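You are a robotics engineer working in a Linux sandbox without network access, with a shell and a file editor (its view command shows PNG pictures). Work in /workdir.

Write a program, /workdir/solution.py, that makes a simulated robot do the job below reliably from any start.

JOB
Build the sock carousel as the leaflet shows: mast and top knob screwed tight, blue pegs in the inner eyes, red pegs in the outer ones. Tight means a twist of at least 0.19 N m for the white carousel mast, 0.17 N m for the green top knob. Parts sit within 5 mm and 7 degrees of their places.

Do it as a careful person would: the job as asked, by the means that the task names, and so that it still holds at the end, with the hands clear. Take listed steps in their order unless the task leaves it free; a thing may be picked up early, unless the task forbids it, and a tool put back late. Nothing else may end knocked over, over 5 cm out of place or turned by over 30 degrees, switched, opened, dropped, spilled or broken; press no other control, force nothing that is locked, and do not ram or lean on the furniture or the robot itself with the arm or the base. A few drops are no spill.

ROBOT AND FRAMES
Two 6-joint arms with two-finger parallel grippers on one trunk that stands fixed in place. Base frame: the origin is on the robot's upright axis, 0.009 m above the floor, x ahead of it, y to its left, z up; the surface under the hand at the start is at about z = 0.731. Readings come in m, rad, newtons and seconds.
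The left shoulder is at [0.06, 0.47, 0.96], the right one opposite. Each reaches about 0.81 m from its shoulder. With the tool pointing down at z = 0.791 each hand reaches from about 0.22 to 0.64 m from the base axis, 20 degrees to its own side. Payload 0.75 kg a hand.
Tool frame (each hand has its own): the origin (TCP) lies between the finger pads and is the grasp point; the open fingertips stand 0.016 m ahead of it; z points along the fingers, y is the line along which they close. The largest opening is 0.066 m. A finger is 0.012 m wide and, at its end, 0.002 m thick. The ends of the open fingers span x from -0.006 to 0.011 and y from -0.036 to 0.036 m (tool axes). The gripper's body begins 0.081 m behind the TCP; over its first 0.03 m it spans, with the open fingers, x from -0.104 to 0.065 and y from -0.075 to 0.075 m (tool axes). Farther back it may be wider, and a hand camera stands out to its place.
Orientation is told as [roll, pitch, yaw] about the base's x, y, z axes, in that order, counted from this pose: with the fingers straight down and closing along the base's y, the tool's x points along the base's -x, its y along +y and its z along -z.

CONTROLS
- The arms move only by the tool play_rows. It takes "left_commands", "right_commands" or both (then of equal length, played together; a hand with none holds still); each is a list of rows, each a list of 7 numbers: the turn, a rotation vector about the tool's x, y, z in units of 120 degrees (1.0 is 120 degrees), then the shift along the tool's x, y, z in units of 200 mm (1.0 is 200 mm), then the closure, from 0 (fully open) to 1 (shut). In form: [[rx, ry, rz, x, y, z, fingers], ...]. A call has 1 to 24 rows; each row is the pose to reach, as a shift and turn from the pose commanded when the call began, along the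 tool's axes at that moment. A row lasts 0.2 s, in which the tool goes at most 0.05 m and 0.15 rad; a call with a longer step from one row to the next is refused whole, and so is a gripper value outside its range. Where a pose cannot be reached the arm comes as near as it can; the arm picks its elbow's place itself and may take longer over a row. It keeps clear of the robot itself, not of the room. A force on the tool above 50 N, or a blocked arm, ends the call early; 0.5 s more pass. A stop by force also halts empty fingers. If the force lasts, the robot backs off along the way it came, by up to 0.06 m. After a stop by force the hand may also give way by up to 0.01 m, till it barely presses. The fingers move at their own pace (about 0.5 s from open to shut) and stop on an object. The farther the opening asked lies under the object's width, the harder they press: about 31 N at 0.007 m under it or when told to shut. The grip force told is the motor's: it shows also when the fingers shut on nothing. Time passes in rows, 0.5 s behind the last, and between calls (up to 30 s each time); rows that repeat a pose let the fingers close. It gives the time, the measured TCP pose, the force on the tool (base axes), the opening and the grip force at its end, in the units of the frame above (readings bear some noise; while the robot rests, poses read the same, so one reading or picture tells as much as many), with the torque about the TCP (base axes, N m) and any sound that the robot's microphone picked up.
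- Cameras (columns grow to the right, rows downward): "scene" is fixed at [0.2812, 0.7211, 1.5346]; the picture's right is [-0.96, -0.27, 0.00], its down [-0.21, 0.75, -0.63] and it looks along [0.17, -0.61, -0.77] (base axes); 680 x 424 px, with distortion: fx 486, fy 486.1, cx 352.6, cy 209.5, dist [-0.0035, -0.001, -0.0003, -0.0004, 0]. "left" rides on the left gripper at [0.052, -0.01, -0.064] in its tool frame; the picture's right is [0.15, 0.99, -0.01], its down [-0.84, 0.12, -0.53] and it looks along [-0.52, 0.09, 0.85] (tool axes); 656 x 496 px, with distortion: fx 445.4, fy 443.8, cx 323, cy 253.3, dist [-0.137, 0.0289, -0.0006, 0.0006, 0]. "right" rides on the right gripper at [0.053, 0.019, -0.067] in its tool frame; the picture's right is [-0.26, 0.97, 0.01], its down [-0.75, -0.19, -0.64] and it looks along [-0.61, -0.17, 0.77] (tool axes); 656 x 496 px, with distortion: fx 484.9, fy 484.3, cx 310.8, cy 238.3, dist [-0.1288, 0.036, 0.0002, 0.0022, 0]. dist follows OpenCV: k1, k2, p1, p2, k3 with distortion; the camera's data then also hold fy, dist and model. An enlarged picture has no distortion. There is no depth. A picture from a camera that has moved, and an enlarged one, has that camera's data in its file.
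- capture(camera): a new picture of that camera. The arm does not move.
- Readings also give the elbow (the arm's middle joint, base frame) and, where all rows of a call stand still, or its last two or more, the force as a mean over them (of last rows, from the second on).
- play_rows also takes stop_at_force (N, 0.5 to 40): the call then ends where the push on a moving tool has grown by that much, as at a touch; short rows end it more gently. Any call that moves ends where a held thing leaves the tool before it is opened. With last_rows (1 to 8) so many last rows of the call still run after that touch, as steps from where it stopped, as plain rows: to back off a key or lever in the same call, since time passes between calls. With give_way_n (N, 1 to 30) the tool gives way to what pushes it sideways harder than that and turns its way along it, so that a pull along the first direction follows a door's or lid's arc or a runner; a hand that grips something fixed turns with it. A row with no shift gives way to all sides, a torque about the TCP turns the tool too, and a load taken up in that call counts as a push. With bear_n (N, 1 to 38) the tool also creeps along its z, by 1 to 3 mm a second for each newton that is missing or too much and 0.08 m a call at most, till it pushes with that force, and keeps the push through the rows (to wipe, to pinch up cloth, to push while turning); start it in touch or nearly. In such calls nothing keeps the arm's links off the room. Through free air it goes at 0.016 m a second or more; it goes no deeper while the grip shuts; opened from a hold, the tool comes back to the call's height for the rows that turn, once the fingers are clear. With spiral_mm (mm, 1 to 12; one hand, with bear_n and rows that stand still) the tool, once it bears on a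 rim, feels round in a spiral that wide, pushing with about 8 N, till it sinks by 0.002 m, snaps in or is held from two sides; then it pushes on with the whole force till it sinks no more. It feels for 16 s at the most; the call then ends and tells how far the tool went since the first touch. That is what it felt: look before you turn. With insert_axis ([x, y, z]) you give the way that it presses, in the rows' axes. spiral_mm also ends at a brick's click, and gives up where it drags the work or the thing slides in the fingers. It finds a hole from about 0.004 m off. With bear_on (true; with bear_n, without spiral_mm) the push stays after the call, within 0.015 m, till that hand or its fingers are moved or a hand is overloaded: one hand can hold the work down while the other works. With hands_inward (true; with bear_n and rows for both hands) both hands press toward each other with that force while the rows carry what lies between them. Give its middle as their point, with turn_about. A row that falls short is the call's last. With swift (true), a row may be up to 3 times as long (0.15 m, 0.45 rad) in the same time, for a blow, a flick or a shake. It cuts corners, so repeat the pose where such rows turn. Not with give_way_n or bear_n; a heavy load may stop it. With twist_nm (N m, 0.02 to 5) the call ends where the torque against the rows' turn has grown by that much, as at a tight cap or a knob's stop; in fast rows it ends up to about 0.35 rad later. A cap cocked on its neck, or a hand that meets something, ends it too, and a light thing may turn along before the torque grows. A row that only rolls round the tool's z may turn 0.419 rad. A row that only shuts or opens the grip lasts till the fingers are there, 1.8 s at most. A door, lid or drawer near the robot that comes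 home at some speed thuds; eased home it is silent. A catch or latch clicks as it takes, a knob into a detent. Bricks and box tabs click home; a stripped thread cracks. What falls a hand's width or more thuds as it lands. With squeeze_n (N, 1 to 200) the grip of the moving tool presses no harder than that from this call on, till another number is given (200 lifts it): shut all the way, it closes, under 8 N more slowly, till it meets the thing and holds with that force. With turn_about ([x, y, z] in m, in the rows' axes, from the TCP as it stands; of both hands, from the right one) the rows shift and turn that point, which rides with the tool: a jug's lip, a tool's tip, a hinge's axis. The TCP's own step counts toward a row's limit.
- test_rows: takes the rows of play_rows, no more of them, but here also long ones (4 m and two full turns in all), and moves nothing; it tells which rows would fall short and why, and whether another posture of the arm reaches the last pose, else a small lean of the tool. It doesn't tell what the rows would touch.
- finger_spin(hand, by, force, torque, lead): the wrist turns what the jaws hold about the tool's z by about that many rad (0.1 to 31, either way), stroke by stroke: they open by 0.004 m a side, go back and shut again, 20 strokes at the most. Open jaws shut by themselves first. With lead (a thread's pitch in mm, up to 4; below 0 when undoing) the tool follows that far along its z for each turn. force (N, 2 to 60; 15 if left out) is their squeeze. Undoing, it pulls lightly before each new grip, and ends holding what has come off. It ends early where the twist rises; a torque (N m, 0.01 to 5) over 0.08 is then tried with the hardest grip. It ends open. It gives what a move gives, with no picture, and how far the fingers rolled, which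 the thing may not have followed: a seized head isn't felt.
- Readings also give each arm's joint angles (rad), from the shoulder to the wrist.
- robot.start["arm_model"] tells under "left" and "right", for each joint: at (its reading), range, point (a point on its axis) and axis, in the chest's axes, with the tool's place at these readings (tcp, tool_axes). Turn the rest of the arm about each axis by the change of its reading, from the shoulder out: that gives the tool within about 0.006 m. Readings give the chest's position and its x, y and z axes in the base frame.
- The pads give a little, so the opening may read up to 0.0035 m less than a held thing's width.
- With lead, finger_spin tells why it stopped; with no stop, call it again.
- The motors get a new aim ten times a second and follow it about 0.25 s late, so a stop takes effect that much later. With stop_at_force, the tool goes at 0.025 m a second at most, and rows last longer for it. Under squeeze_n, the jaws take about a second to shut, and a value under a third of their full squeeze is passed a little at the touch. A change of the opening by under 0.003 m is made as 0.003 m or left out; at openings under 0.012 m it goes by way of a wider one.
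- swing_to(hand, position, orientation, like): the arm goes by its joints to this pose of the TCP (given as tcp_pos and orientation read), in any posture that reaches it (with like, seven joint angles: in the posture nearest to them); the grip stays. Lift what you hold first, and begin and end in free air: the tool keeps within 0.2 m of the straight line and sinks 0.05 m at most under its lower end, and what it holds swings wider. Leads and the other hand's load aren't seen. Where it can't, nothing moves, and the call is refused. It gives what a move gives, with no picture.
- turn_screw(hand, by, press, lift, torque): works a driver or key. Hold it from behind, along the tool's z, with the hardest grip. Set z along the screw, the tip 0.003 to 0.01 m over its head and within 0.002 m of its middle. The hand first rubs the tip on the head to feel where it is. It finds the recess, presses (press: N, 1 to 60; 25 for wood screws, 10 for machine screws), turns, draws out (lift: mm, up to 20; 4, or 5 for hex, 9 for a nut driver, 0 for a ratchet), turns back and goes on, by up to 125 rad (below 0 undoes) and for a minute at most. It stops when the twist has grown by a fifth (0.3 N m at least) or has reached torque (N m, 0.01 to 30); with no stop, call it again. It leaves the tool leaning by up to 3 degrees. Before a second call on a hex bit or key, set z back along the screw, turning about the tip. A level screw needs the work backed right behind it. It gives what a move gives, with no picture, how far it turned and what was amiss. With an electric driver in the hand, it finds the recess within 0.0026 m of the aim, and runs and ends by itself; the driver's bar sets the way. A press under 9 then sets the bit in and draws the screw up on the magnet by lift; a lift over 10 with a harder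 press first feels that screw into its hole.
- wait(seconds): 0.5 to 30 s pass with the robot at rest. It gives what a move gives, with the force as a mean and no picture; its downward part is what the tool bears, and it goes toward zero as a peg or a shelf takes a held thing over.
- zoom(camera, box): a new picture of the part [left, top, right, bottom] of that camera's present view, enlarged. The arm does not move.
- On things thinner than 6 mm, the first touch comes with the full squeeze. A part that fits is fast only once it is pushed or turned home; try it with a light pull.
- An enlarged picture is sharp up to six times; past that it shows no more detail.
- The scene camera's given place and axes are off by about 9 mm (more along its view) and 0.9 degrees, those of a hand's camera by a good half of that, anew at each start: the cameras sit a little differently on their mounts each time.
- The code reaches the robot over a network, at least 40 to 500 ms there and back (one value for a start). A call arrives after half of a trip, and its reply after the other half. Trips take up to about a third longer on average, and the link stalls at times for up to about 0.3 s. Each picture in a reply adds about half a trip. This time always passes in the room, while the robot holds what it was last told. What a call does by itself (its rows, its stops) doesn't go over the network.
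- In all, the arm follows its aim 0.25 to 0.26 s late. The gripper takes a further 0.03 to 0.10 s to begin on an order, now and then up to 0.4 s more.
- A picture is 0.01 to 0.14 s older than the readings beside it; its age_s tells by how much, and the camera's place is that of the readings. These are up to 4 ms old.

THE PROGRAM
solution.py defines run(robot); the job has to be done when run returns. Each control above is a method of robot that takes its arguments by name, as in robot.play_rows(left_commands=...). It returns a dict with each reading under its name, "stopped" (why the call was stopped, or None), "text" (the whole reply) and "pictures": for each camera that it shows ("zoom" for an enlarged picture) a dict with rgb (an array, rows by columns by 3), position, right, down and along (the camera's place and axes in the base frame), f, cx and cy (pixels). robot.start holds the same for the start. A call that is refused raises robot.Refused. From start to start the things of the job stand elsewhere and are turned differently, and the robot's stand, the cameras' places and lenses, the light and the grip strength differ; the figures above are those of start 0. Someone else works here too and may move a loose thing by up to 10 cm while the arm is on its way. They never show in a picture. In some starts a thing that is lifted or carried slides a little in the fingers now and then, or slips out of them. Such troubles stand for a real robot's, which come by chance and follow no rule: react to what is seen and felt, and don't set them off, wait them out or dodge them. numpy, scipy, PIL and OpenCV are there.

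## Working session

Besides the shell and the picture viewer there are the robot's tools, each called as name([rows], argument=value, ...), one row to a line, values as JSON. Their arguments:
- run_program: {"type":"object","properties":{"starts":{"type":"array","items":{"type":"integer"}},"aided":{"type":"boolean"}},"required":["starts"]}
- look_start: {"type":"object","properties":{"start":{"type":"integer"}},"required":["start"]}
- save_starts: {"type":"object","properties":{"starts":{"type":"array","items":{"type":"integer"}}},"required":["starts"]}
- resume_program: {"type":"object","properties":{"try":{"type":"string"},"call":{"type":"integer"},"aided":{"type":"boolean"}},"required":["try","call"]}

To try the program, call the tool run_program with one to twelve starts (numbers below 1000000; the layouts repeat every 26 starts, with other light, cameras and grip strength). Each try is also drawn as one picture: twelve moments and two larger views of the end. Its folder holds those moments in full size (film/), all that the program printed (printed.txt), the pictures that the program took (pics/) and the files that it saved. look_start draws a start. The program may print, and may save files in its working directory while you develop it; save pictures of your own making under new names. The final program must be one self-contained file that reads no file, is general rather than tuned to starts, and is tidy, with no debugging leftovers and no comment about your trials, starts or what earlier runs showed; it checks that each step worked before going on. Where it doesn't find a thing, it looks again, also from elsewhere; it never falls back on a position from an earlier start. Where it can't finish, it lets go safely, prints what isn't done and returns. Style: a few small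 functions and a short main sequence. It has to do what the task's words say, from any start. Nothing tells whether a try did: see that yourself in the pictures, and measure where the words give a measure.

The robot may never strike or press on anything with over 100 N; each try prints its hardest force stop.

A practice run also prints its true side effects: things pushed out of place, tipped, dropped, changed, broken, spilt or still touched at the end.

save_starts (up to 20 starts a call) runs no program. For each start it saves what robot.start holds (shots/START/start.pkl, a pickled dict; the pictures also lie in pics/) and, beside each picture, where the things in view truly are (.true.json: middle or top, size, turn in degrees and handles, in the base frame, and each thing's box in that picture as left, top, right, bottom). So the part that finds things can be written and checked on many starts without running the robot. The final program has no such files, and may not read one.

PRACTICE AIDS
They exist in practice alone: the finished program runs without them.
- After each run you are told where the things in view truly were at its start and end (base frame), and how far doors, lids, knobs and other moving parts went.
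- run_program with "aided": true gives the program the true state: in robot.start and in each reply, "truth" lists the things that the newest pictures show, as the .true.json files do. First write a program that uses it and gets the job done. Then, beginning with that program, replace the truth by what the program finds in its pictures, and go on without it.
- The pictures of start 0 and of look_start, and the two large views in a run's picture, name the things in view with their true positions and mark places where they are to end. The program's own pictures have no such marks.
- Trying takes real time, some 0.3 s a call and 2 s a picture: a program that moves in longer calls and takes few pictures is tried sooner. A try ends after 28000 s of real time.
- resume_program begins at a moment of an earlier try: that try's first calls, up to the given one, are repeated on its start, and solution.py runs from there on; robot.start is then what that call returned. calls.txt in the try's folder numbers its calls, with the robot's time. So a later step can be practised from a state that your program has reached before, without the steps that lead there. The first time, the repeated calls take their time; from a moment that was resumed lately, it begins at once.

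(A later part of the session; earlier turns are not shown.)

```bash
cd /workdir && cat src/10_*.py src/20_*.py src/30_*.py src/32_*.py src/33_*.py
```

```text
"""Builds the sock carousel: mast, collar, hub, four arms, knob, blue pegs, red pegs.

The arms first calibrate themselves from their own pictures. Every part is then found by its
colour, measured by fitting its shape to close pictures, and checked once it has been put on.
"""
import contextlib
import copy
import itertools
from collections import namedtuple

import cv2
import numpy as np
from scipy import ndimage, sparse
from scipy.optimize import least_squares
from scipy.sparse.csgraph import connected_components
from scipy.spatial.distance import cdist
from scipy.spatial.transform import Rotation

# ---------------------------------------------------------------- geometry

MM = 0.001
DEG = np.pi / 180
X, Y, Z = np.eye(3)
DOWN = np.diag([-1.0, 1.0, -1.0])
inv, norm = np.linalg.inv, np.linalg.norm
random = np.random.default_rng(0)


class Failed(Exception):
    """A step did not work."""


def unit(v):
    return v / np.maximum(norm(v, axis=-1, keepdims=True), 1e-12)


def rot(vectors):
    vectors = np.array(vectors, float)
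    return Rotation.from_rotvec(vectors.reshape(-1, 3)).as_matrix().reshape(vectors.shape + (3,))


def rotvec(poses):
    return Rotation.from_matrix(poses[..., :3, :3]).as_rotvec()


def frame(axes=np.eye(3), origin=(0, 0, 0)):
    pose = np.zeros(np.broadcast_shapes(np.shape(axes)[:-2], np.shape(origin)[:-1]) + (4, 4))
    pose[..., :3, :3], pose[..., :3, 3], pose[..., 3, 3] = axes, origin, 1
    return pose


def shift(vectors):
    return frame(origin=vectors)


def turn(axis, angles):
    return frame(rot(np.multiply.outer(angles, axis)))


def about(point, motion):
    return shift(point) @ motion @ shift(-point)


def apply(poses, points):
    if np.ndim(points) == 1:
        return poses[..., :3, :3] @ points + poses[..., :3, 3]
    return points @ poses[..., :3, :3].swapaxes(-1, -2) + poses[..., None, :3, 3]


def heading(vectors):
    return np.arctan2(vectors[..., 1], vectors[..., 0])


def wrap(angle, period=2 * np.pi):
    return (angle + period / 2) % period - period / 2


def angle_between(a, b):
    return np.arctan2(norm(np.cross(a, b), axis=-1), np.sum(a * b, -1))


def blend(a, b, shares):
    step = inv(a) @ b
    return a @ shift(np.multiply.outer(shares, step[:3, 3])) @ turn(rotvec(step), shares)


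def combinations(*choices):
    return [grid.ravel() for grid in np.meshgrid(*choices, indexing="ij")]


# ---------------------------------------------------------------- the arms' kinematics

SHOULDER = {"left": np.array([0.06, 0.47, 0.96]), "right": np.array([0.06, -0.47, 0.96])}
MIRROR = {"left": np.array([-1, 1, 1, -1, 1, -1]), "right": np.ones(6)}
JOINT_AXES = np.array([Z, Y, Y, Z, Y, Z])
LINKS = np.array([0 * Z, [0.05955, 0, 0.3], 0.3 * Z, 0 * Z, 0 * Z, 0.1998 * Z])
JOINT_MIN = np.array([-1.6, -1.2, 0.42, -2.8, 0.2, -2.9])
JOINT_MAX = np.array([1.6, 1.18, 2.95, 2.8, 2.13, 2.9])


def chain(side, q):
    """The frames at the far ends of an arm's six links."""
    frames = [shift(SHOULDER[side])]
    for axis, link, angles in zip(JOINT_AXES, LINKS, np.moveaxis(q, -1, 0)):
        frames.append(frames[-1] @ turn(axis, angles) @ shift(link))
    return frames[1:]


def forward(side, q):
    return chain(side, q)[-1]


def inverse(side, poses):
    """Elbow-up joint angles; for a pose out of reach the elbow comes out straight."""
    wrist = apply(poses, -LINKS[5]) - SHOULDER[side]
    out, up, span, upper = norm(wrist[..., :2], axis=-1), wrist[..., 2], norm(wrist, axis=-1), norm(LINKS[1])
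    cosine = (upper ** 2 + span ** 2 - LINKS[2, 2] ** 2) / (2 * upper * span)
    lean = np.arctan2(out, up) - np.arccos(np.clip(cosine, -1, 1))
    fore = np.arctan2(out - upper * np.sin(lean), up - upper * np.cos(lean))
    hand = (turn(Y, -fore) @ turn(Z, -heading(wrist)) @ poses)[..., :3, :3]
    lean = lean - np.arctan2(LINKS[1, 0], LINKS[1, 2])
    return np.stack([heading(wrist), lean, fore - lean, heading(hand[..., 2]), angle_between(hand[..., 2], Z),
                     np.arctan2(hand[..., 2, 1], -hand[..., 2, 0])], -1)


def joint_room(q):
    """How far the joints are from their nearest limit."""
    return np.minimum(q - JOINT_MIN, JOINT_MAX - q).min(-1)


# ---------------------------------------------------------------- pictures

def ramp(value, low, high):
    return np.clip((value - low) / (high - low), 0, 1)


def chroma(rgb):
    return np.diff(np.log(rgb.astype(np.float32) + 8), axis=-1)


def sample(image, pixels):
    """The image's values at a 2-D array of pixel positions."""
    return cv2.remap(image, pixels.astype(np.float32), None, cv2.INTER_LINEAR, borderMode=cv2.BORDER_REPLICATE)


class Picture:
    """A hand camera's picture, free of distortion, with the readings it was taken at."""

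    def __init__(self, hand, data):
        self.hand, self.joints, self.gap = hand, hand.motor_joints(), hand.gap
        self.lens = np.array([[data["f"], 0, data["cx"]], [0, data.get("fy", data["f"]), data["cy"]], [0, 0, 1]])
        self.rgb = np.ascontiguousarray(data["rgb"])
        if np.any(data.get("dist", 0)):
            self.rgb = cv2.undistort(self.rgb, self.lens, np.array(data["dist"], float))
        self.size = np.array(self.rgb.shape[1::-1])
        self.place()

    def place(self):
        self.tool = forward(self.hand.side, self.joints + self.hand.offsets)
        self.camera = self.tool @ self.hand.mount
        self.covers = fingers(self.tool, self.gap - 1.5 * MM)

    def project(self, points):
        image = apply(inv(self.camera), points) @ self.lens.T
        return image[..., :2] / np.maximum(image[..., 2:], 1e-3)

    def shows(self, points, border=3):
        pixels = self.project(points)
        return np.all((pixels > border) & (pixels < self.size - 1 - border), axis=-1)

    def unhidden(self):
        """1 where the hand's own fingers are not in the way."""
        mask = np.ones(self.rgb.shape[:2], np.uint8)
        for body in self.covers:
            edges = body.to_world(body.shape.edges[:, 0])
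            pixels = self.project(np.r_[edges, edges - 15 * MM * body.axis])
            cv2.fillConvexPoly(mask, cv2.convexHull(pixels[abs(pixels).max(1) < 3e4].astype(np.int32)), 0)
        return cv2.erode(mask, np.ones((9, 9))).astype(np.float32)

    def likeness(self, colour, rgb):
        """From 0 to 1: how much these pixel values look like that colour."""
        green, blue = np.moveaxis(chroma(rgb) - self.hand.colour_cast, -1, 0)
        if colour == "red":
            return ramp(-green, 0.6, 0.85)
        if colour == "blue":
            return ramp(blue, 0.1, 0.3) * ramp(green, -0.05, 0.1)
        if colour == "green":
            return ramp(green, 0.05, 0.25) * ramp(-blue, -0.08, 0.04)
        if colour == "white":
            return ramp(np.hypot(green, 0.6 * blue), 0.22, 0.12) * ramp(rgb[..., 1] * 1.0, 90, 140)
        return ramp(rgb.max(-1) * 1.0, 120, 80) * ramp(np.hypot(green, 0.6 * blue), 0.3, 0.18)


# ---------------------------------------------------------------- shapes

class Loft:
    """A solid, or a hole, through rounded rectangles stacked along z.

    A section is (z, corner radius, half length, half width, centre x, centre y) in mm.
    """

    def __init__(self, *sections, hole=False, coloured=True):
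        self.sections = np.array([np.pad(s, (0, 6 - len(s))) for s in sections], float) * MM
        self.hole, self.coloured = hole, coloured
        z, radius, length, width, x, y = self.sections.T[:, :, None]
        steps = 2 if not radius.any() else 4 if length.any() else 17
        angle = (np.arange(4)[:, None] + np.linspace(0, 1, steps)).ravel() * np.pi / 2
        rings = np.stack([x + radius * np.cos(angle) + length * np.repeat([1, -1, -1, 1], steps),
                          y + radius * np.sin(angle) + width * np.repeat([1, 1, -1, -1], steps),
                          z + 0 * angle], -1)
        self.rings = rings[:, norm(rings - np.roll(rings, 1, 1), axis=2).max(0) > 1e-9]

    def distance(self, points):
        """About the distance from the surface, below 0 inside."""
        heights, z = self.sections[:, 0], points[..., 2]
        radius, length, width, x, y = (np.interp(z, heights, c) if np.ptp(c) else c[0] for c in self.sections.T[1:])
        dx, dy = abs(points[..., 0] - x) - length, abs(points[..., 1] - y) - width
        side = np.hypot(np.maximum(dx, 0), np.maximum(dy, 0)) + np.minimum(np.maximum(dx, dy), 0) - radius
        return np.maximum(side, np.maximum(heights[0] - z, z - heights[-1]) - self.hole * MM)

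    def edges(self):
        """Rows of (point, tangent, one face's normal, the other face's normal) along the mesh's edges."""
        rings, ahead = self.rings, np.roll(self.rings, -1, 1)
        normals = unit(np.cross(ahead[1:] - rings[:-1], rings[1:] - ahead[:-1])) * (-1 if self.hole else 1)
        cap = np.broadcast_to(Z, (1,) + rings.shape[1:])
        around = np.stack([rings, ahead - rings, np.r_[-cap, normals], np.r_[normals, cap]], 2)
        along = np.stack([rings[:-1], np.diff(rings, axis=0), np.roll(normals, 1, 1), normals], 2)
        edges = np.r_[around.reshape(-1, 4, 3), along.reshape(-1, 4, 3)]
        counts = np.ceil(norm(edges[:, 1], axis=1) / (1.5 * MM) - 1e-3).astype(int)
        edges = np.repeat(edges, counts, axis=0)
        edges[:, 0] += edges[:, 1] * np.concatenate([(np.arange(n) + 0.5) / n for n in counts if n])[:, None]
        edges[:, 1] = unit(edges[:, 1])
        return edges


class Shape:
    """Solids less holes, at their nominal size."""

    def __init__(self, *lofts):
        self.lofts = lofts
        edges = [loft.edges() for loft in lofts]
        owner = np.repeat(np.arange(len(lofts)), [len(e) for e in edges])
        edges = np.vstack(edges)
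        outward = 0.2 * MM * unit(edges[:, 2] + edges[:, 3])
        exposed = (self.distance(edges[:, 0] + outward) > 0) & (self.distance(edges[:, 0] - outward) < 0)
        self.edges = edges[exposed]
        self.coloured = np.array([loft.coloured for loft in lofts])[owner[exposed]]
        self.low, self.high = self.edges[:, 0].min(0), self.edges[:, 0].max(0)
        points = random.uniform(self.low - 9 * MM, self.high + 9 * MM, (6000, 3))
        depth = self.distance(points)
        coloured = np.min([loft.distance(points) for loft in lofts if loft.coloured], 0) < 0
        self.inside = points[(depth < -MM) & coloured][:100]
        self.around = points[(depth > 3 * MM) & (depth < 8 * MM)][:100]
        self.core = self.inside.mean(0)

    def distance(self, points):
        distance = np.min([loft.distance(points) for loft in self.lofts if not loft.hole], 0)
        return np.max([distance] + [-loft.distance(points) for loft in self.lofts if loft.hole], 0)

    def blocks(self, starts, steps):
        """Which of the segments from starts to starts + steps pass through the shape."""
        bounds = (np.array([self.low, self.high])[:, None] - starts) / (steps + 1e-12)
        enter, leave = np.maximum(bounds.min(0).max(1), 0), np.minimum(bounds.max(0).min(1), 1)
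        blocked = enter < leave
        if blocked.any():
            shares = np.linspace(enter[blocked], leave[blocked], 48, axis=1)[..., None]
            blocked[blocked] = (self.distance(starts[blocked, None] + shares * steps[blocked, None]) < -0.12 * MM).any(1)
        return blocked


class Body:
    """A shape of some colour and scale at a pose in the base frame."""

    def __init__(self, shape, colour, pose, scale=1.0):
        self.shape, self.colour, self.pose, self.scale = shape, colour, pose, scale
        self.share = 0.0

    def point(self, x=0.0, y=0.0, z=0.0):
        return self.to_world(np.array([x, y, z]) * MM)

    def to_world(self, points):
        return apply(self.pose, points * self.scale)

    def to_local(self, points):
        return apply(inv(self.pose), points) / self.scale

    def place(self, poses):
        """Poses given on the shape, in the base frame."""
        return self.pose @ frame(poses[..., :3, :3], poses[..., :3, 3] * self.scale)

    def at(self, pose):
        return Body(self.shape, self.colour, pose, self.scale)

    @property
    def core(self):
        return self.to_world(self.shape.core)

    @property
    def upright(self):
        return self.axis[2] > 0.95

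    @property
    def axis(self):
        return self.pose[:3, 2]

    @property
    def yaw(self):
        return heading(self.pose[:3, 0])

    def distance(self, points):
        return self.shape.distance(self.to_local(points)) * self.scale

    def overlaps(self, other):
        return np.mean(other.distance(self.to_world(self.shape.inside)) < 0) > 0.15

    def blocks(self, starts, ends):
        starts = self.to_local(starts)
        return self.shape.blocks(starts, self.to_local(ends) - starts)


def displace(bodies, motion):
    for body in bodies:
        body.pose = motion @ body.pose


SOCKET, INNER_EYE, OUTER_EYE = 19.6, 55.4, 108.4
FOOT = Shape(Loft((0, 75), (10, 75), (16, 67.9), (26.1, 16), (32, 16)),
             Loft((32, 4), (43, 4), (44, 3), coloured=False))
MAST = Shape(Loft((0, 12.2), (0.4, 12.6), (131, 12.6), (131, 17), (135, 17)),
             Loft((135, 6), (179, 6), (181, 4), (191, 4), (192, 3), coloured=False))
COLLAR = Shape(Loft((0, 15.4), (0.6, 16), (8.4, 16), (9, 15.4)),
               Loft((0, 7.6), (1.2, 6.4), (7.8, 6.4), (9, 7.6), hole=True))
HUB = Shape(Loft(*[(z, r, 27.1, 27.1) for z, r in ((0, 0), (0.6, 1.3), (1.9, 1.9), (26.1, 1.9), (27.4, 1.3), (28, 0))]),
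            Loft((0, 6.4), (28, 6.4), hole=True),
            *[Loft(*[(z, 0, 6.25, 6.25, *(SOCKET * way[:2])) for z in (4, 28)], hole=True) for way in (X, Y, -X, -Y)])
ARM = Shape(Loft((-3, 0, 4.6, 4.6), (0, 0, 6, 6), (22, 0, 6, 6)),
            Loft(*[(z, 0, 52, 5.95, 46.05) for z in (22, 31)]),
            *[Loft((22, 13.5, 0, 0, x), (31, 13.5, 0, 0, x)) for x in (INNER_EYE, OUTER_EYE)],
            *[Loft((22, 9.05, 0, 0, x), (29.7, 9.05, 0, 0, x), (31, 10.4, 0, 0, x), hole=True)
              for x in (INNER_EYE, OUTER_EYE)])
KNOB = Shape(Loft((0, 27), (2.4, 27), (3, 26.4), (3, 14.7), (19.6, 14.5), (22.7, 12)))
PEG = Shape(Loft((0, 0, 4.1, 2.9), (8, 0, 4.1, 4.7), (25.7, 0, 4.1, 4.7), (49, 0, 4.1, 6.95)),
            Loft((49, 6.5), (51, 8.45), (60.1, 8.45), (60.1, 11.8), (69, 11.8), (71, 9.8)))
TRAY = Loft((-4, 8, 143, 93), (1, 8, 143, 93))
PEG_TRAY = Shape(TRAY, Loft((0, 16, 0, 0, 98, -60), (34, 16, 0, 0, 98, -60)),
                 *[Loft((54, 13, 0, 0, x, y), (64, 13, 0, 0, x, y)) for x in (-103, -13) for y in (-72, -24, 24, 72)])
ARM_TRAY = Shape(TRAY, *[Loft((0, r, 11 - r, 0, x, y), (20, r, 11 - r, 0, x, y))
                         for x in (-123, -73, -23, 27) for r, y in ((11, 57), (2, -22))])
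LEAFLET = Shape(Loft((-12, 0, 260, 200), (12, 0, 260, 200)))
TRUNK = Shape(Loft((0, 0, 160, 700), (850, 0, 160, 700)), *[Loft((0, 70, 0, 0, 60, y), (990, 70, 0, 0, 60, y)) for y in (-470, 470)])
FINGERTIPS = np.array([3.5, 0, 16]) * MM


def finger(sign, gap=0.0):
    return Loft((-45, 0, 22.5, 11.1, -2, sign * (gap / 2 + 17.6)), (16, 0, 4.95, 0.75, 3.55, sign * (gap / 2 + 0.6)))


FINGERS = {sign: Shape(finger(sign)) for sign in (1, -1)}


def fingers(tool, gap):
    return [Body(shape, "black", tool @ shift(sign * gap / 2 * Y)) for sign, shape in FINGERS.items()]


# ---------------------------------------------------------------- the leaflet's steps, and ways to grip each part

Step = namedtuple("Step", "name shape colour base seats depth thread", defaults=[0])
Grip = namedtuple("Grip", "pose width cost")
QUARTERS, ALL_ROUND = turn(Z, np.arange(0, 360, 90) * DEG), turn(Z, np.arange(0, 360, 15) * DEG)
SYMMETRY = {FOOT: ALL_ROUND, MAST: ALL_ROUND, COLLAR: np.r_[ALL_ROUND, ALL_ROUND @ about(4.5 * MM * Z, turn(X, np.pi))],
            HUB: QUARTERS, ARM: QUARTERS[:1], KNOB: ALL_ROUND, PEG: ALL_ROUND}


def offset(x, z):
    return shift(np.array([x, 0, z]) * MM)


STEPS = [Step("white mast", MAST, "white", FOOT, [offset(0, 32)], 6 * MM, thread=6 * MM),
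         Step("black collar", COLLAR, "black", MAST, [offset(0, 135)], 57 * MM),
         Step("green hub", HUB, "green", MAST, [offset(0, 144)], 48 * MM),
         Step("white arms", ARM, "white", HUB, QUARTERS @ offset(SOCKET, 6), 25 * MM),
         Step("green knob", KNOB, "green", HUB, [offset(0, 39.5)], 2 * MM, thread=6.5 * MM),
         Step("blue pegs", PEG, "blue", ARM, [offset(INNER_EYE, -29.1)], 60 * MM),
         Step("red pegs", PEG, "red", ARM, [offset(OUTER_EYE, -29.1)], 60 * MM)]
COUNT = {MAST: 1, COLLAR: 1, HUB: 1, ARM: 4, KNOB: 1, PEG: 4}


def grips(x, z, width, pitches, turned=np.eye(4), cost=0.0):
    """Grips across the part's y at that point. At a pitch above 0 the camera looks from lower down and sees more."""
    return [Grip(offset(x, z) @ turned @ turn(Y, -pitch * DEG) @ frame(DOWN), width * MM,
                 cost + abs(pitch - 10) / 60 + ramp(-pitch, 0, 30)) for pitch in pitches]


PITCHES = [-90, -75, -60, -45, -35, -25, -12, 0, 10, 18, 25, 31, 37, 45, 60, 75, 90]
GRIPS = {FOOT: grips(0, 33, 32, PITCHES[3:-2]),
         MAST: grips(0, 128, 34, PITCHES[3:-3]) + grips(0, 100, 25.2, [-105, -90, -75, -60, 60, 75, 90, 105]),
         COLLAR: grips(0, 7, 32, PITCHES), HUB: grips(0, 15, 58, PITCHES), KNOB: grips(0, 12, 29, PITCHES),
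         ARM: grips(2, 29, 12, PITCHES[3:-3]) + grips(2, 29, 12, PITCHES[3:-3], QUARTERS[2], 0.7),
         PEG: grips(0, 66.5, 23.6, PITCHES)}
PAD = np.array([3.5, 0, 12]) * MM
```

```bash
cd /workdir && cat src/35_*.py src/40_*.py src/45_*.py
```

```text
# ---------------------------------------------------------------- fitting shapes to pictures

Match = namedtuple("Match", "share count")


def outline(body, picture, covers):
    """The body's edges that the picture can show: their numbers, and which of them border on something else."""
    eye, edges = picture.camera[:3, 3], body.shape.edges
    facing = np.einsum("nj,nkj->nk", body.to_local(eye) - edges[:, 0], edges[:, 2:]) > 0
    contour = facing[:, 0] != facing[:, 1]
    crease = facing.all(1) & (np.sum(edges[:, 2] * edges[:, 3], 1) < 0.82)
    chosen = np.flatnonzero(contour | crease)
    chosen = chosen[picture.shows(body.to_world(edges[chosen, 0]))]
    begin, end = picture.project(body.to_world(edges[chosen, 0] + np.multiply.outer([0, 1.3 * MM], edges[chosen, 1])))
    lengths = np.minimum(norm(end - begin, axis=1), 3)
    chosen = chosen[np.unique(lengths.cumsum() // max(2.5, lengths.sum() / 700), return_index=True)[1]]
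    for cover in covers:
        chosen = chosen[~cover.blocks(body.to_world(edges[chosen, 0]), eye)]
    beside = body.to_world(edges[chosen, 0] + 0.7 * MM * unit(edges[chosen, 2] + edges[chosen, 3]))
    free = ~body.blocks(2 * beside - eye, eye)
    return chosen, contour[chosen] & free & body.shape.coloured[chosen]


def find_edges(body, picture, chosen, border, reach):
    """Seeks each edge in the picture. Gives points, normals, offsets along them and strengths from 0 to 1."""
    edges = body.shape.edges[chosen]
    points, (tangents, outward) = body.to_world(edges[:, 0]), [edges[:, 1], edges[:, 2] + edges[:, 3]] @ body.pose[:3, :3].T
    sight = points - picture.camera[:3, 3]
    normals = unit(np.cross(tangents, sight))
    normals *= np.sign(np.sum(normals * outward, 1, keepdims=True) + 1e-9)
    pixel = norm(sight, axis=1) / picture.lens[0, 0]
    step = np.maximum(0.7 * pixel, reach / 10)[:, None]
    offsets = np.arange(-24, 25) * step
    line = points[:, None] + offsets[..., None] * normals[:, None]
    rgb = np.mean([sample(picture.rgb, picture.project(line + (k * pixel[:, None] * tangents)[:, None]))
                   for k in (-1.5, 0, 1.5)], 0)
    slope = norm(ndimage.gaussian_filter1d(rgb, 1.0, axis=1, order=1), axis=2)
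    slope /= np.sqrt(rgb.mean((1, 2))[:, None] + 20)
    alike = picture.likeness(body.colour, rgb)
    leaves = np.roll(alike, 3, 1) * (1 - 0.75 * np.roll(alike, -3, 1))
    strength = slope / (slope + 0.4) * np.where(border[:, None], 0.1 + 0.9 * leaves, 0.5)
    strength *= (slope >= np.roll(slope, 1, 1)) & (slope > np.roll(slope, -1, 1))
    near = np.exp(-0.5 * (offsets / np.maximum(reach, 1.5 * pixel[:, None])) ** 2)
    rows, best = np.arange(len(points)), 3 + (strength ** 2 * near)[:, 3:-3].argmax(1)
    before, peak, after = (slope[rows, best + k] for k in (-1, 0, 1))
    between = np.clip((after - before) / (2 * np.maximum(2 * peak - before - after, 1e-6)), -0.5, 0.5)
    return points, normals, offsets[rows, best] + between * step[:, 0], strength[rows, best], pixel


def fit(bodies, pictures, others=(), reach=3 * MM, slack=(0.1, 0.1, 0.1, 0.01, 0.01, 0.01, 0)):
    """Moves the bodies as one until their edges lie on those in the pictures.

    slack tells how far the first may be off: in turn about its axes, in place along the base's axes, and in scale.
    Returns the share of their border that was found, and a count of all edges found less those missed.
    """
    lead, total, slack = bodies[0], np.zeros(7), np.array(slack) + 1e-7
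    covers = [*bodies, *(other for other in others if other not in bodies)]
    for stage, reach in enumerate(np.geomspace(reach, 0.25 * MM, 8)):
        if stage % 3 == 0:
            seen = [(body, p, *outline(body, p, covers + p.covers)) for body in bodies for p in pictures]
            seen = [view for view in seen if len(view[2])]
            if sum(view[3].sum() for view in seen) < 12:
                return Match(0.0, 0.0)
        points, normals, offsets, strength, pixel = map(np.concatenate, zip(*[find_edges(*view, reach) for view in seen]))
        pivot = lead.core
        effect = np.c_[np.cross(points - pivot, normals) @ lead.pose[:3, :3], normals, np.sum((points - pivot) * normals, 1)]
        noise, move = np.maximum(0.6 * reach, 0.8 * pixel), np.zeros(7)
        for _ in range(5):
            weight = (strength / noise / (1 + ((offsets - effect @ move) / noise) ** 2 / 2)) ** 2 / (1 + len(points) / 60)
            move = np.linalg.solve(effect.T * weight @ effect + np.diag(slack ** -2),
                                   effect.T @ (weight * offsets) - total / slack ** 2)
        total += move
        lead.scale *= 1 + move[6]
        displace(bodies, frame(rot(lead.pose[:3, :3] @ move[:3]), pivot + move[3:6]) @ shift(-lead.core))
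    on_edge = (abs(offsets - effect @ move) < np.maximum(0.4 * MM, 1.2 * pixel)) & (strength > 0.18)
    return Match(on_edge[np.concatenate([view[3] for view in seen])].mean(), np.sum(on_edge - 0.35))


def best_fit(bodies, pictures, others, slack, pivot):
    """Fits from several beginnings, turned about the pivot, until the bodies fit well; returns the best share."""
    lead, begin, trials = bodies[0], bodies[0].pose, []
    for reach, spread in [(1.2, 0), (4, 0), (12, 0)] + [(5, 1)] * 7:
        error = spread * random.normal(0, slack)
        motion = about(pivot, frame(rot(begin[:3, :3] @ error[:3]), 0.5 * error[3:6]))
        displace(bodies, motion @ begin @ inv(lead.pose))
        match = fit(bodies, pictures, others, reach * MM, slack)
        trials.append((match.count * (1 - 0.05 * spread), match.share, lead.pose))
        _, share, pose = max(trials, key=lambda trial: trial[0])
        if share > 0.75 and len(trials) > 1:
            break
    displace(bodies, pose @ inv(lead.pose))
    return share


# ---------------------------------------------------------------- self-calibration

PARKED = np.array([-0.2, -0.6, 2.0, 0, 1.5, 0])
SURVEY = np.array([[-0.3, -0.4, 2.0, 0.0, 1.7, -1.3], [0.3, -0.1, 1.6, -0.1, 1.6, -1.5],
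                   [1.1, -0.2, 2.0, -0.8, 0.7, -2.1], [0.9, 0.0, 1.8, -0.8, 1.8, -1.1],
                   [0.8, 0.4, 1.0, 0.0, 1.8, -1.0], [0.4, -0.3, 1.9, -0.1, 1.9, 0.1],
                   [0.9, -0.3, 1.9, 0.0, 1.5, 0.4], [0.5, 0.2, 1.3, 0.1, 2.0, 0.8],
                   [1.0, 0.7, 0.6, 0.1, 1.4, 1.4], [0.7, -0.2, 2.0, 0.7, 1.2, 0.6],
                   [0.3, -0.5, 2.3, 0.8, 0.6, 2.1], [-0.2, 0.2, 1.4, 0.7, 1.6, 2.2]])


def fingertips_in_camera(pictures):
    """Where one hand's open fingers end, from the mean of its pictures, in which only they are sharp."""
    mean = copy.copy(pictures[0])
    mean.rgb, mean.covers = np.mean([picture.rgb for picture in pictures], 0).astype(np.uint8), []
    jaws = Body(Shape(finger(1, mean.gap / MM), finger(-1, mean.gap / MM)), "black", mean.tool)
    fit([jaws], [mean], reach=8 * MM, slack=(0, 0, 0, 0.01, 0.01, 0.01, 0))
    found = fit([jaws], [mean], slack=(0.005, 0.005, 0.005, 0.01, 0.01, 0.01, 0)).share
    return apply(inv(mean.camera), jaws.to_world(FINGERTIPS)), 0.4 * MM if found > 0.75 else 1.0


def features(picture):
    hsv = cv2.cvtColor(cv2.GaussianBlur(picture.rgb, (0, 0), 2), cv2.COLOR_RGB2HSV)
    dark = ((hsv[..., 2] < 110) & (hsv[..., 1] < 70) | (hsv[..., 2] < 40)).astype(np.uint8)
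    dark = cv2.dilate(cv2.morphologyEx(dark, cv2.MORPH_OPEN, np.ones((15, 15))), np.ones((21, 21)))
    sift = cv2.SIFT_create(1500, contrastThreshold=0.015, enable_precise_upscale=True)
    keys, words = sift.detectAndCompute(cv2.cvtColor(picture.rgb, cv2.COLOR_RGB2GRAY), 1 - dark)
    return np.array([key.pt for key in keys]), np.sqrt(words / words.sum(1, keepdims=True))


def feature_tracks(pictures):
    """Spots seen in three pictures or more: each sighting's picture, spot and direction in the camera."""
    pixels, words = zip(*map(features, pictures))
    flat = [(spots - p.lens[:2, 2]) / p.lens.diagonal()[:2] for p, spots in zip(pictures, pixels)]
    first = np.cumsum([0] + [len(spots) for spots in flat])
    links = []
    for i, j in itertools.combinations(range(len(pictures)), 2):
        apart = 1 - words[i] @ words[j].T
        best, two = apart.argmin(1), np.partition(apart, 1, axis=1)
        a = np.flatnonzero((two[:, 0] < 0.6 * two[:, 1]) & (apart.argmin(0)[best] == np.arange(len(best))))
        if len(a) >= 16:
            agree = cv2.findEssentialMat(flat[i][a], flat[j][best[a]], np.eye(3), cv2.RANSAC, 0.999, 0.002)[1]
            if agree is not None and agree.sum() >= 14:
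                links.append(np.c_[a + first[i], best[a] + first[j]][agree.ravel() > 0])
    links = np.vstack(links)
    graph = sparse.coo_matrix((np.ones(len(links)), links.T), (first[-1], first[-1]))
    spot = connected_components(graph, directed=False)[1]
    keep = np.bincount(spot)[spot] >= 3
    shot = np.repeat(np.arange(len(pictures)), np.diff(first))
    directions = unit(np.c_[np.vstack(flat), np.ones(first[-1])])
    return shot[keep], np.unique(spot[keep], return_inverse=True)[1], directions[keep]


def triangulate(pictures, tracks, weights):
    """The spots' places, and the angle by which each sighting misses its spot."""
    shot, spot, directions = tracks
    cameras = np.array([picture.camera for picture in pictures])[shot]
    rays, origins = np.einsum("nij,nj->ni", cameras[:, :3, :3], directions), cameras[:, :3, 3]
    across = np.eye(3) - rays[:, :, None] * rays[:, None, :]
    total = sparse.csr_matrix((weights ** 2, (spot, np.arange(len(spot)))))
    places = np.linalg.solve((total @ across.reshape(-1, 9)).reshape(-1, 3, 3) + 1e-12 * np.eye(3),
                             (total @ np.einsum("nij,nj->ni", across, origins))[..., None])[..., 0]
    return places, unit(places[spot] - origins) - rays


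def calibrate(hands, pictures):
    """Finds the joint offsets and camera mounts that make all pictures agree; returns the spots seen."""
    tracks = feature_tracks(pictures)
    tips = [fingertips_in_camera([p for p in pictures if p.hand is hand]) for hand in hands]
    spread = np.array([0.018, 0.006, 0.006, 0.04, 0.02, 0.04, 0.006, 0.006, 0.006, 0.004, 0.004, 0.008])

    def misses(errors):
        for hand, error in zip(hands, errors.reshape(-1, 12) * spread):
            hand.offsets, hand.mount = error[:6], hand.told_mount @ frame(rot(error[6:9]), error[9:])
        for picture in pictures:
            picture.place()
        return triangulate(pictures, tracks, weights)[1]

    def residuals(errors):
        sightings = (misses(errors) * weights[:, None]).ravel() / tolerance
        ends = [(apply(hand.mount, tip) - FINGERTIPS) / doubt for hand, (tip, doubt) in zip(hands, tips)]
        return np.concatenate([sightings, errors, *ends])

    best, weights = np.zeros(12 * len(hands)), np.ones(len(tracks[0]))
    for tolerance in (0.05, 0.02, 0.01, 0.005, 0.002, 0.001, 0.001):
        for _ in range(3):
            weights = 1 / (1 + (norm(misses(best), axis=1) / (2 * tolerance)) ** 2)
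        best = least_squares(residuals, best, max_nfev=3).x
    miss = norm(misses(best), axis=1)
    if np.median(miss) > 0.002:
        raise Failed("the hand cameras' pictures do not agree")
    return triangulate(pictures, tracks, weights)[0][np.bincount(tracks[1], miss < 0.0015) >= 3]


# ---------------------------------------------------------------- finding things on the table

VOXEL = 3 * MM
CORNER, GRID = np.array([0.12, -0.72]), (210, 480)
CELLS = CORNER + VOXEL * np.moveaxis(np.indices(GRID), 0, -1)
RESTS = {FOOT: [Z], MAST: [Z, (1, 0, 0.03), (1, 0, 0.25), (1, 0, -0.2)], COLLAR: [Z, X, X + Z],
         HUB: [Z, -Z, X, (0.5, 0, 1), (0.5, 0, -1)], KNOB: [Z, -Z, (0.8, 0, -0.59), (0.5, 0, 1)],
         ARM: [Z, (-0.15, 0, 1), (0.2, 0, 1), -Z, (0, 1, 0.33), (0, -1, 0.33), (0.25, 0, -1), (-0.25, 0, -1)],
         PEG: [Z, -Z, (1, 0, 0.14), (1, 0, -0.25), (1, 0, 0.6)]}


def grid_to_picture(picture, height):
    cell = np.array([[0, VOXEL, CORNER[0]], [VOXEL, 0, CORNER[1]], [0, 0, height], [0, 0, 1]])
    return picture.lens @ (inv(picture.camera) @ cell)[:3]


def top_view(picture, image, height):
    """The image as it falls on the level grid at that height."""
    return cv2.warpPerspective(image.astype(np.float32, copy=False), grid_to_picture(picture, height), GRID[::-1],
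                               flags=cv2.INTER_LINEAR | cv2.WARP_INVERSE_MAP)


def look_up(grid, cells):
    return grid.ravel()[np.ravel_multi_index(np.moveaxis(cells, -1, 0), grid.shape, mode="clip")]


def cells_of(places):
    return np.rint(places / VOXEL).astype(int)


def colour_votes(pictures, colour, heights, table):
    """For each voxel, the share of the pictures that show the colour there, with the table behind it."""
    masks = []
    for p in pictures:
        alike = p.likeness(colour, p.rgb)
        votes = alike * cv2.warpPerspective(np.float32(table), grid_to_picture(p, heights[0]), p.size)
        masks.append(np.float32(np.dstack([votes, votes + 1 - alike]) * p.unhidden()[..., None]))
    sums = (sum(top_view(p, mask, height) for p, mask in zip(pictures, masks)) for height in heights)
    return np.dstack([total[..., 0] / np.maximum(total[..., 1], 3) for total in sums])


def resting_poses(model):
    """The ways in which a part may lie, with its core at the origin."""
    for up in unit(np.array(RESTS[model.shape], float)):
        tipped = turn(unit(np.cross(up, Z) + 1e-6 * X), angle_between(up, Z)) @ shift(-model.shape.core * model.scale)
        is_round = abs(up[2]) == 1 and model.shape not in (HUB, ARM)
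        yield from turn(Z, np.arange(0, 1 if is_round else 360, 7.5) * DEG) @ tipped


def guesses(model, pictures, heights, table, known):
    """Yields, spot by spot, the poses in which the model fills the voxels of its colour, the best ones first."""
    votes, origin = colour_votes(pictures, model.colour, heights, table), np.r_[CORNER, heights[0]]

    def clear(body):
        cells = np.argwhere(votes > 0.2)
        votes[tuple(cells[body.distance(origin + cells * VOXEL) < 4 * MM].T)] = 0.2

    def score(cells):
        return look_up(votes, cells).mean(-1) @ [1, -0.7]

    for body in known:
        clear(body)
    places = random.permutation(np.argwhere(ndimage.binary_dilation(votes > 0.6) & table[..., None]))[:20000]
    trials = []
    for pose in resting_poses(model):
        probes = cells_of(model.at(pose).to_world(np.array([model.shape.inside, model.shape.around])))
        lowest = model.at(pose).to_world(model.shape.edges[:, 0])[:, 2].min()
        odds = 0.05 * (pose[2, 2] > 0.95) - 0.15 * ramp(places[:, 2] * VOXEL + lowest, 9 * MM, 30 * MM)
        odds -= places[:, 2] * VOXEL + lowest < -3 * MM
        best = np.argsort(-score(places[:, None, None] + probes[:, :12]) - odds)[:250]
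        values = score(places[best, None, None] + probes) + odds[best]
        trials += [(value, place, pose, probes) for value, place in zip(values, places[best]) if value > 0.15]
    trials.sort(key=lambda trial: -trial[0])
    for value, place, _, probes in trials:
        if score(place + probes) > value - 0.1:
            poses = [shift(origin + at * VOXEL) @ pose for other, at, pose, _ in trials
                     if other > value - 0.25 and norm(at - place) < 5]
            yield poses
            clear(model.at(poses[0]))


def distinct(model, poses):
    """The model in the first few of these poses that are turned clearly apart."""
    axes, bodies = [0, 2] if model.shape is ARM else [2], []
    for pose in poses:
        if len(bodies) < 6 and all(norm((pose - body.pose)[:3, axes]) > 0.7 for body in bodies):
            bodies.append(model.at(pose))
    return bodies


def find(model, count, pictures, heights, table, known):
    """Up to so many things like the model."""
    found = []
    for poses in itertools.islice(guesses(model, pictures, heights, table, known), count + 5):
        bodies = distinct(model, poses)
        near = sorted((p for p in pictures if p.shows(bodies[0].core)), key=lambda p: norm(p.camera[:3, 3] - bodies[0].core))
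        shares, counts = np.array([fit([body], near[:8], known + found, 5 * MM) for body in bodies]).T
        best = np.argmax(shares + 0.2 * counts / max(counts.max(), 100) + [0.03 * body.upright for body in bodies])
        bodies[best].share = shares[best]
        if shares[best] > 0.35 and not any(bodies[best].overlaps(body) for body in found):
            found.append(bodies[best])
        if sum(body.share > 0.5 for body in found) == count:
            break
    return sorted(found, key=lambda body: -body.share)[:count]


def plan_view(pictures, height):
    """The logarithm of the table's colours as seen from straight above."""
    views = np.array([top_view(p, np.dstack([np.log(cv2.blur(p.rgb, (3, 3)) + 8.0), p.unhidden()]), height) for p in pictures])
    return np.ma.median(np.ma.array(views, mask=np.repeat(views[..., 3:] < 0.99, 4, -1)), 0).filled(0)[..., :3]


def find_table(view, foot):
    """For each cell, how far it lies within the top that the foot stands on."""
    warmth = cv2.blur(view[..., 0] - view[..., 2], (3, 3))
    around = abs(norm(CELLS - foot.point()[:2], axis=2) - 0.09 * foot.scale) < 5 * MM
    labels = ndimage.label(ndimage.binary_opening(warmth > 0.55 * np.median(warmth[around]), iterations=3))[0]
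    top = ndimage.binary_fill_holes(labels == 1 + np.bincount(labels[around], minlength=2)[1:].argmax())
    top = ndimage.minimum_filter(ndimage.maximum_filter(top, 25), 25)
    return VOXEL * (ndimage.distance_transform_edt(top) - ndimage.distance_transform_edt(~top))


def find_tray(view, region, shape, foot):
    """The tray whose rim lies best on the edges in that region."""
    edges = np.minimum(norm([ndimage.gaussian_gradient_magnitude(view[..., k], 1) for k in range(3)], axis=0), 0.1)
    turns, scores = turn(Z, np.arange(-45, 46) * DEG), []
    for rim in apply(turns, TRAY.rings[0] * foot.scale * 0.97):
        kernel = cv2.polylines(np.zeros((141, 141)), [np.int32(np.rint(rim[:, 1::-1] / VOXEL + 70))], True, 1)
        scores.append(cv2.filter2D(edges * region, -1, kernel / kernel.sum(), borderType=cv2.BORDER_CONSTANT))
    k, i, j = np.unravel_index(np.argmax(scores), np.shape(scores))
    return Body(shape, "brown", shift(np.r_[CELLS[i, j], foot.point()[2]]) @ turns[k], foot.scale)


def find_leaflet(spots):
    """The slanted sheet behind the work, as a slab through the spots of its print."""
    spots = spots[np.all((spots > [0.45, -0.5, 0.74]) & (spots < [0.95, 0.5, 1.05]), axis=1)]
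    if len(spots) < 8:
        return []
    a, b, c = spots[np.random.default_rng(0).integers(len(spots), size=(3, 300))]
    normals = unit(np.cross(b - a, c - a) + 1e-9)
    on_plane = abs(normals @ spots.T - np.sum(normals * a, 1, keepdims=True)) < 3 * MM
    spots = spots[on_plane[on_plane.sum(1).argmax()]]
    normal = np.linalg.svd(spots - spots.mean(0))[2][2]
    level = unit(np.cross(Z, normal))
    axes = np.c_[level, np.cross(normal, level), normal]
    middle = axes @ ((spots @ axes).min(0) + (spots @ axes).max(0)) / 2
    return [Body(LEAFLET, "white", frame(axes, middle))]


def white_balance(hand, pictures, leaflet):
    paper = leaflet.to_world(np.stack(np.meshgrid(*[np.linspace(-0.08, 0.08, 12)] * 2, [0]), -1)[:, :, 0])
    rgb = np.vstack([sample(p.rgb, p.project(paper))[p.shows(paper)] for p in pictures if p.hand is hand])
    rgb = rgb[(rgb.min(1) > 130) & (rgb.max(1) < 250)]
    if len(rgb) > 40:
        hand.colour_cast = np.clip(np.median(chroma(rgb), 0), -0.2, 0.2)
```

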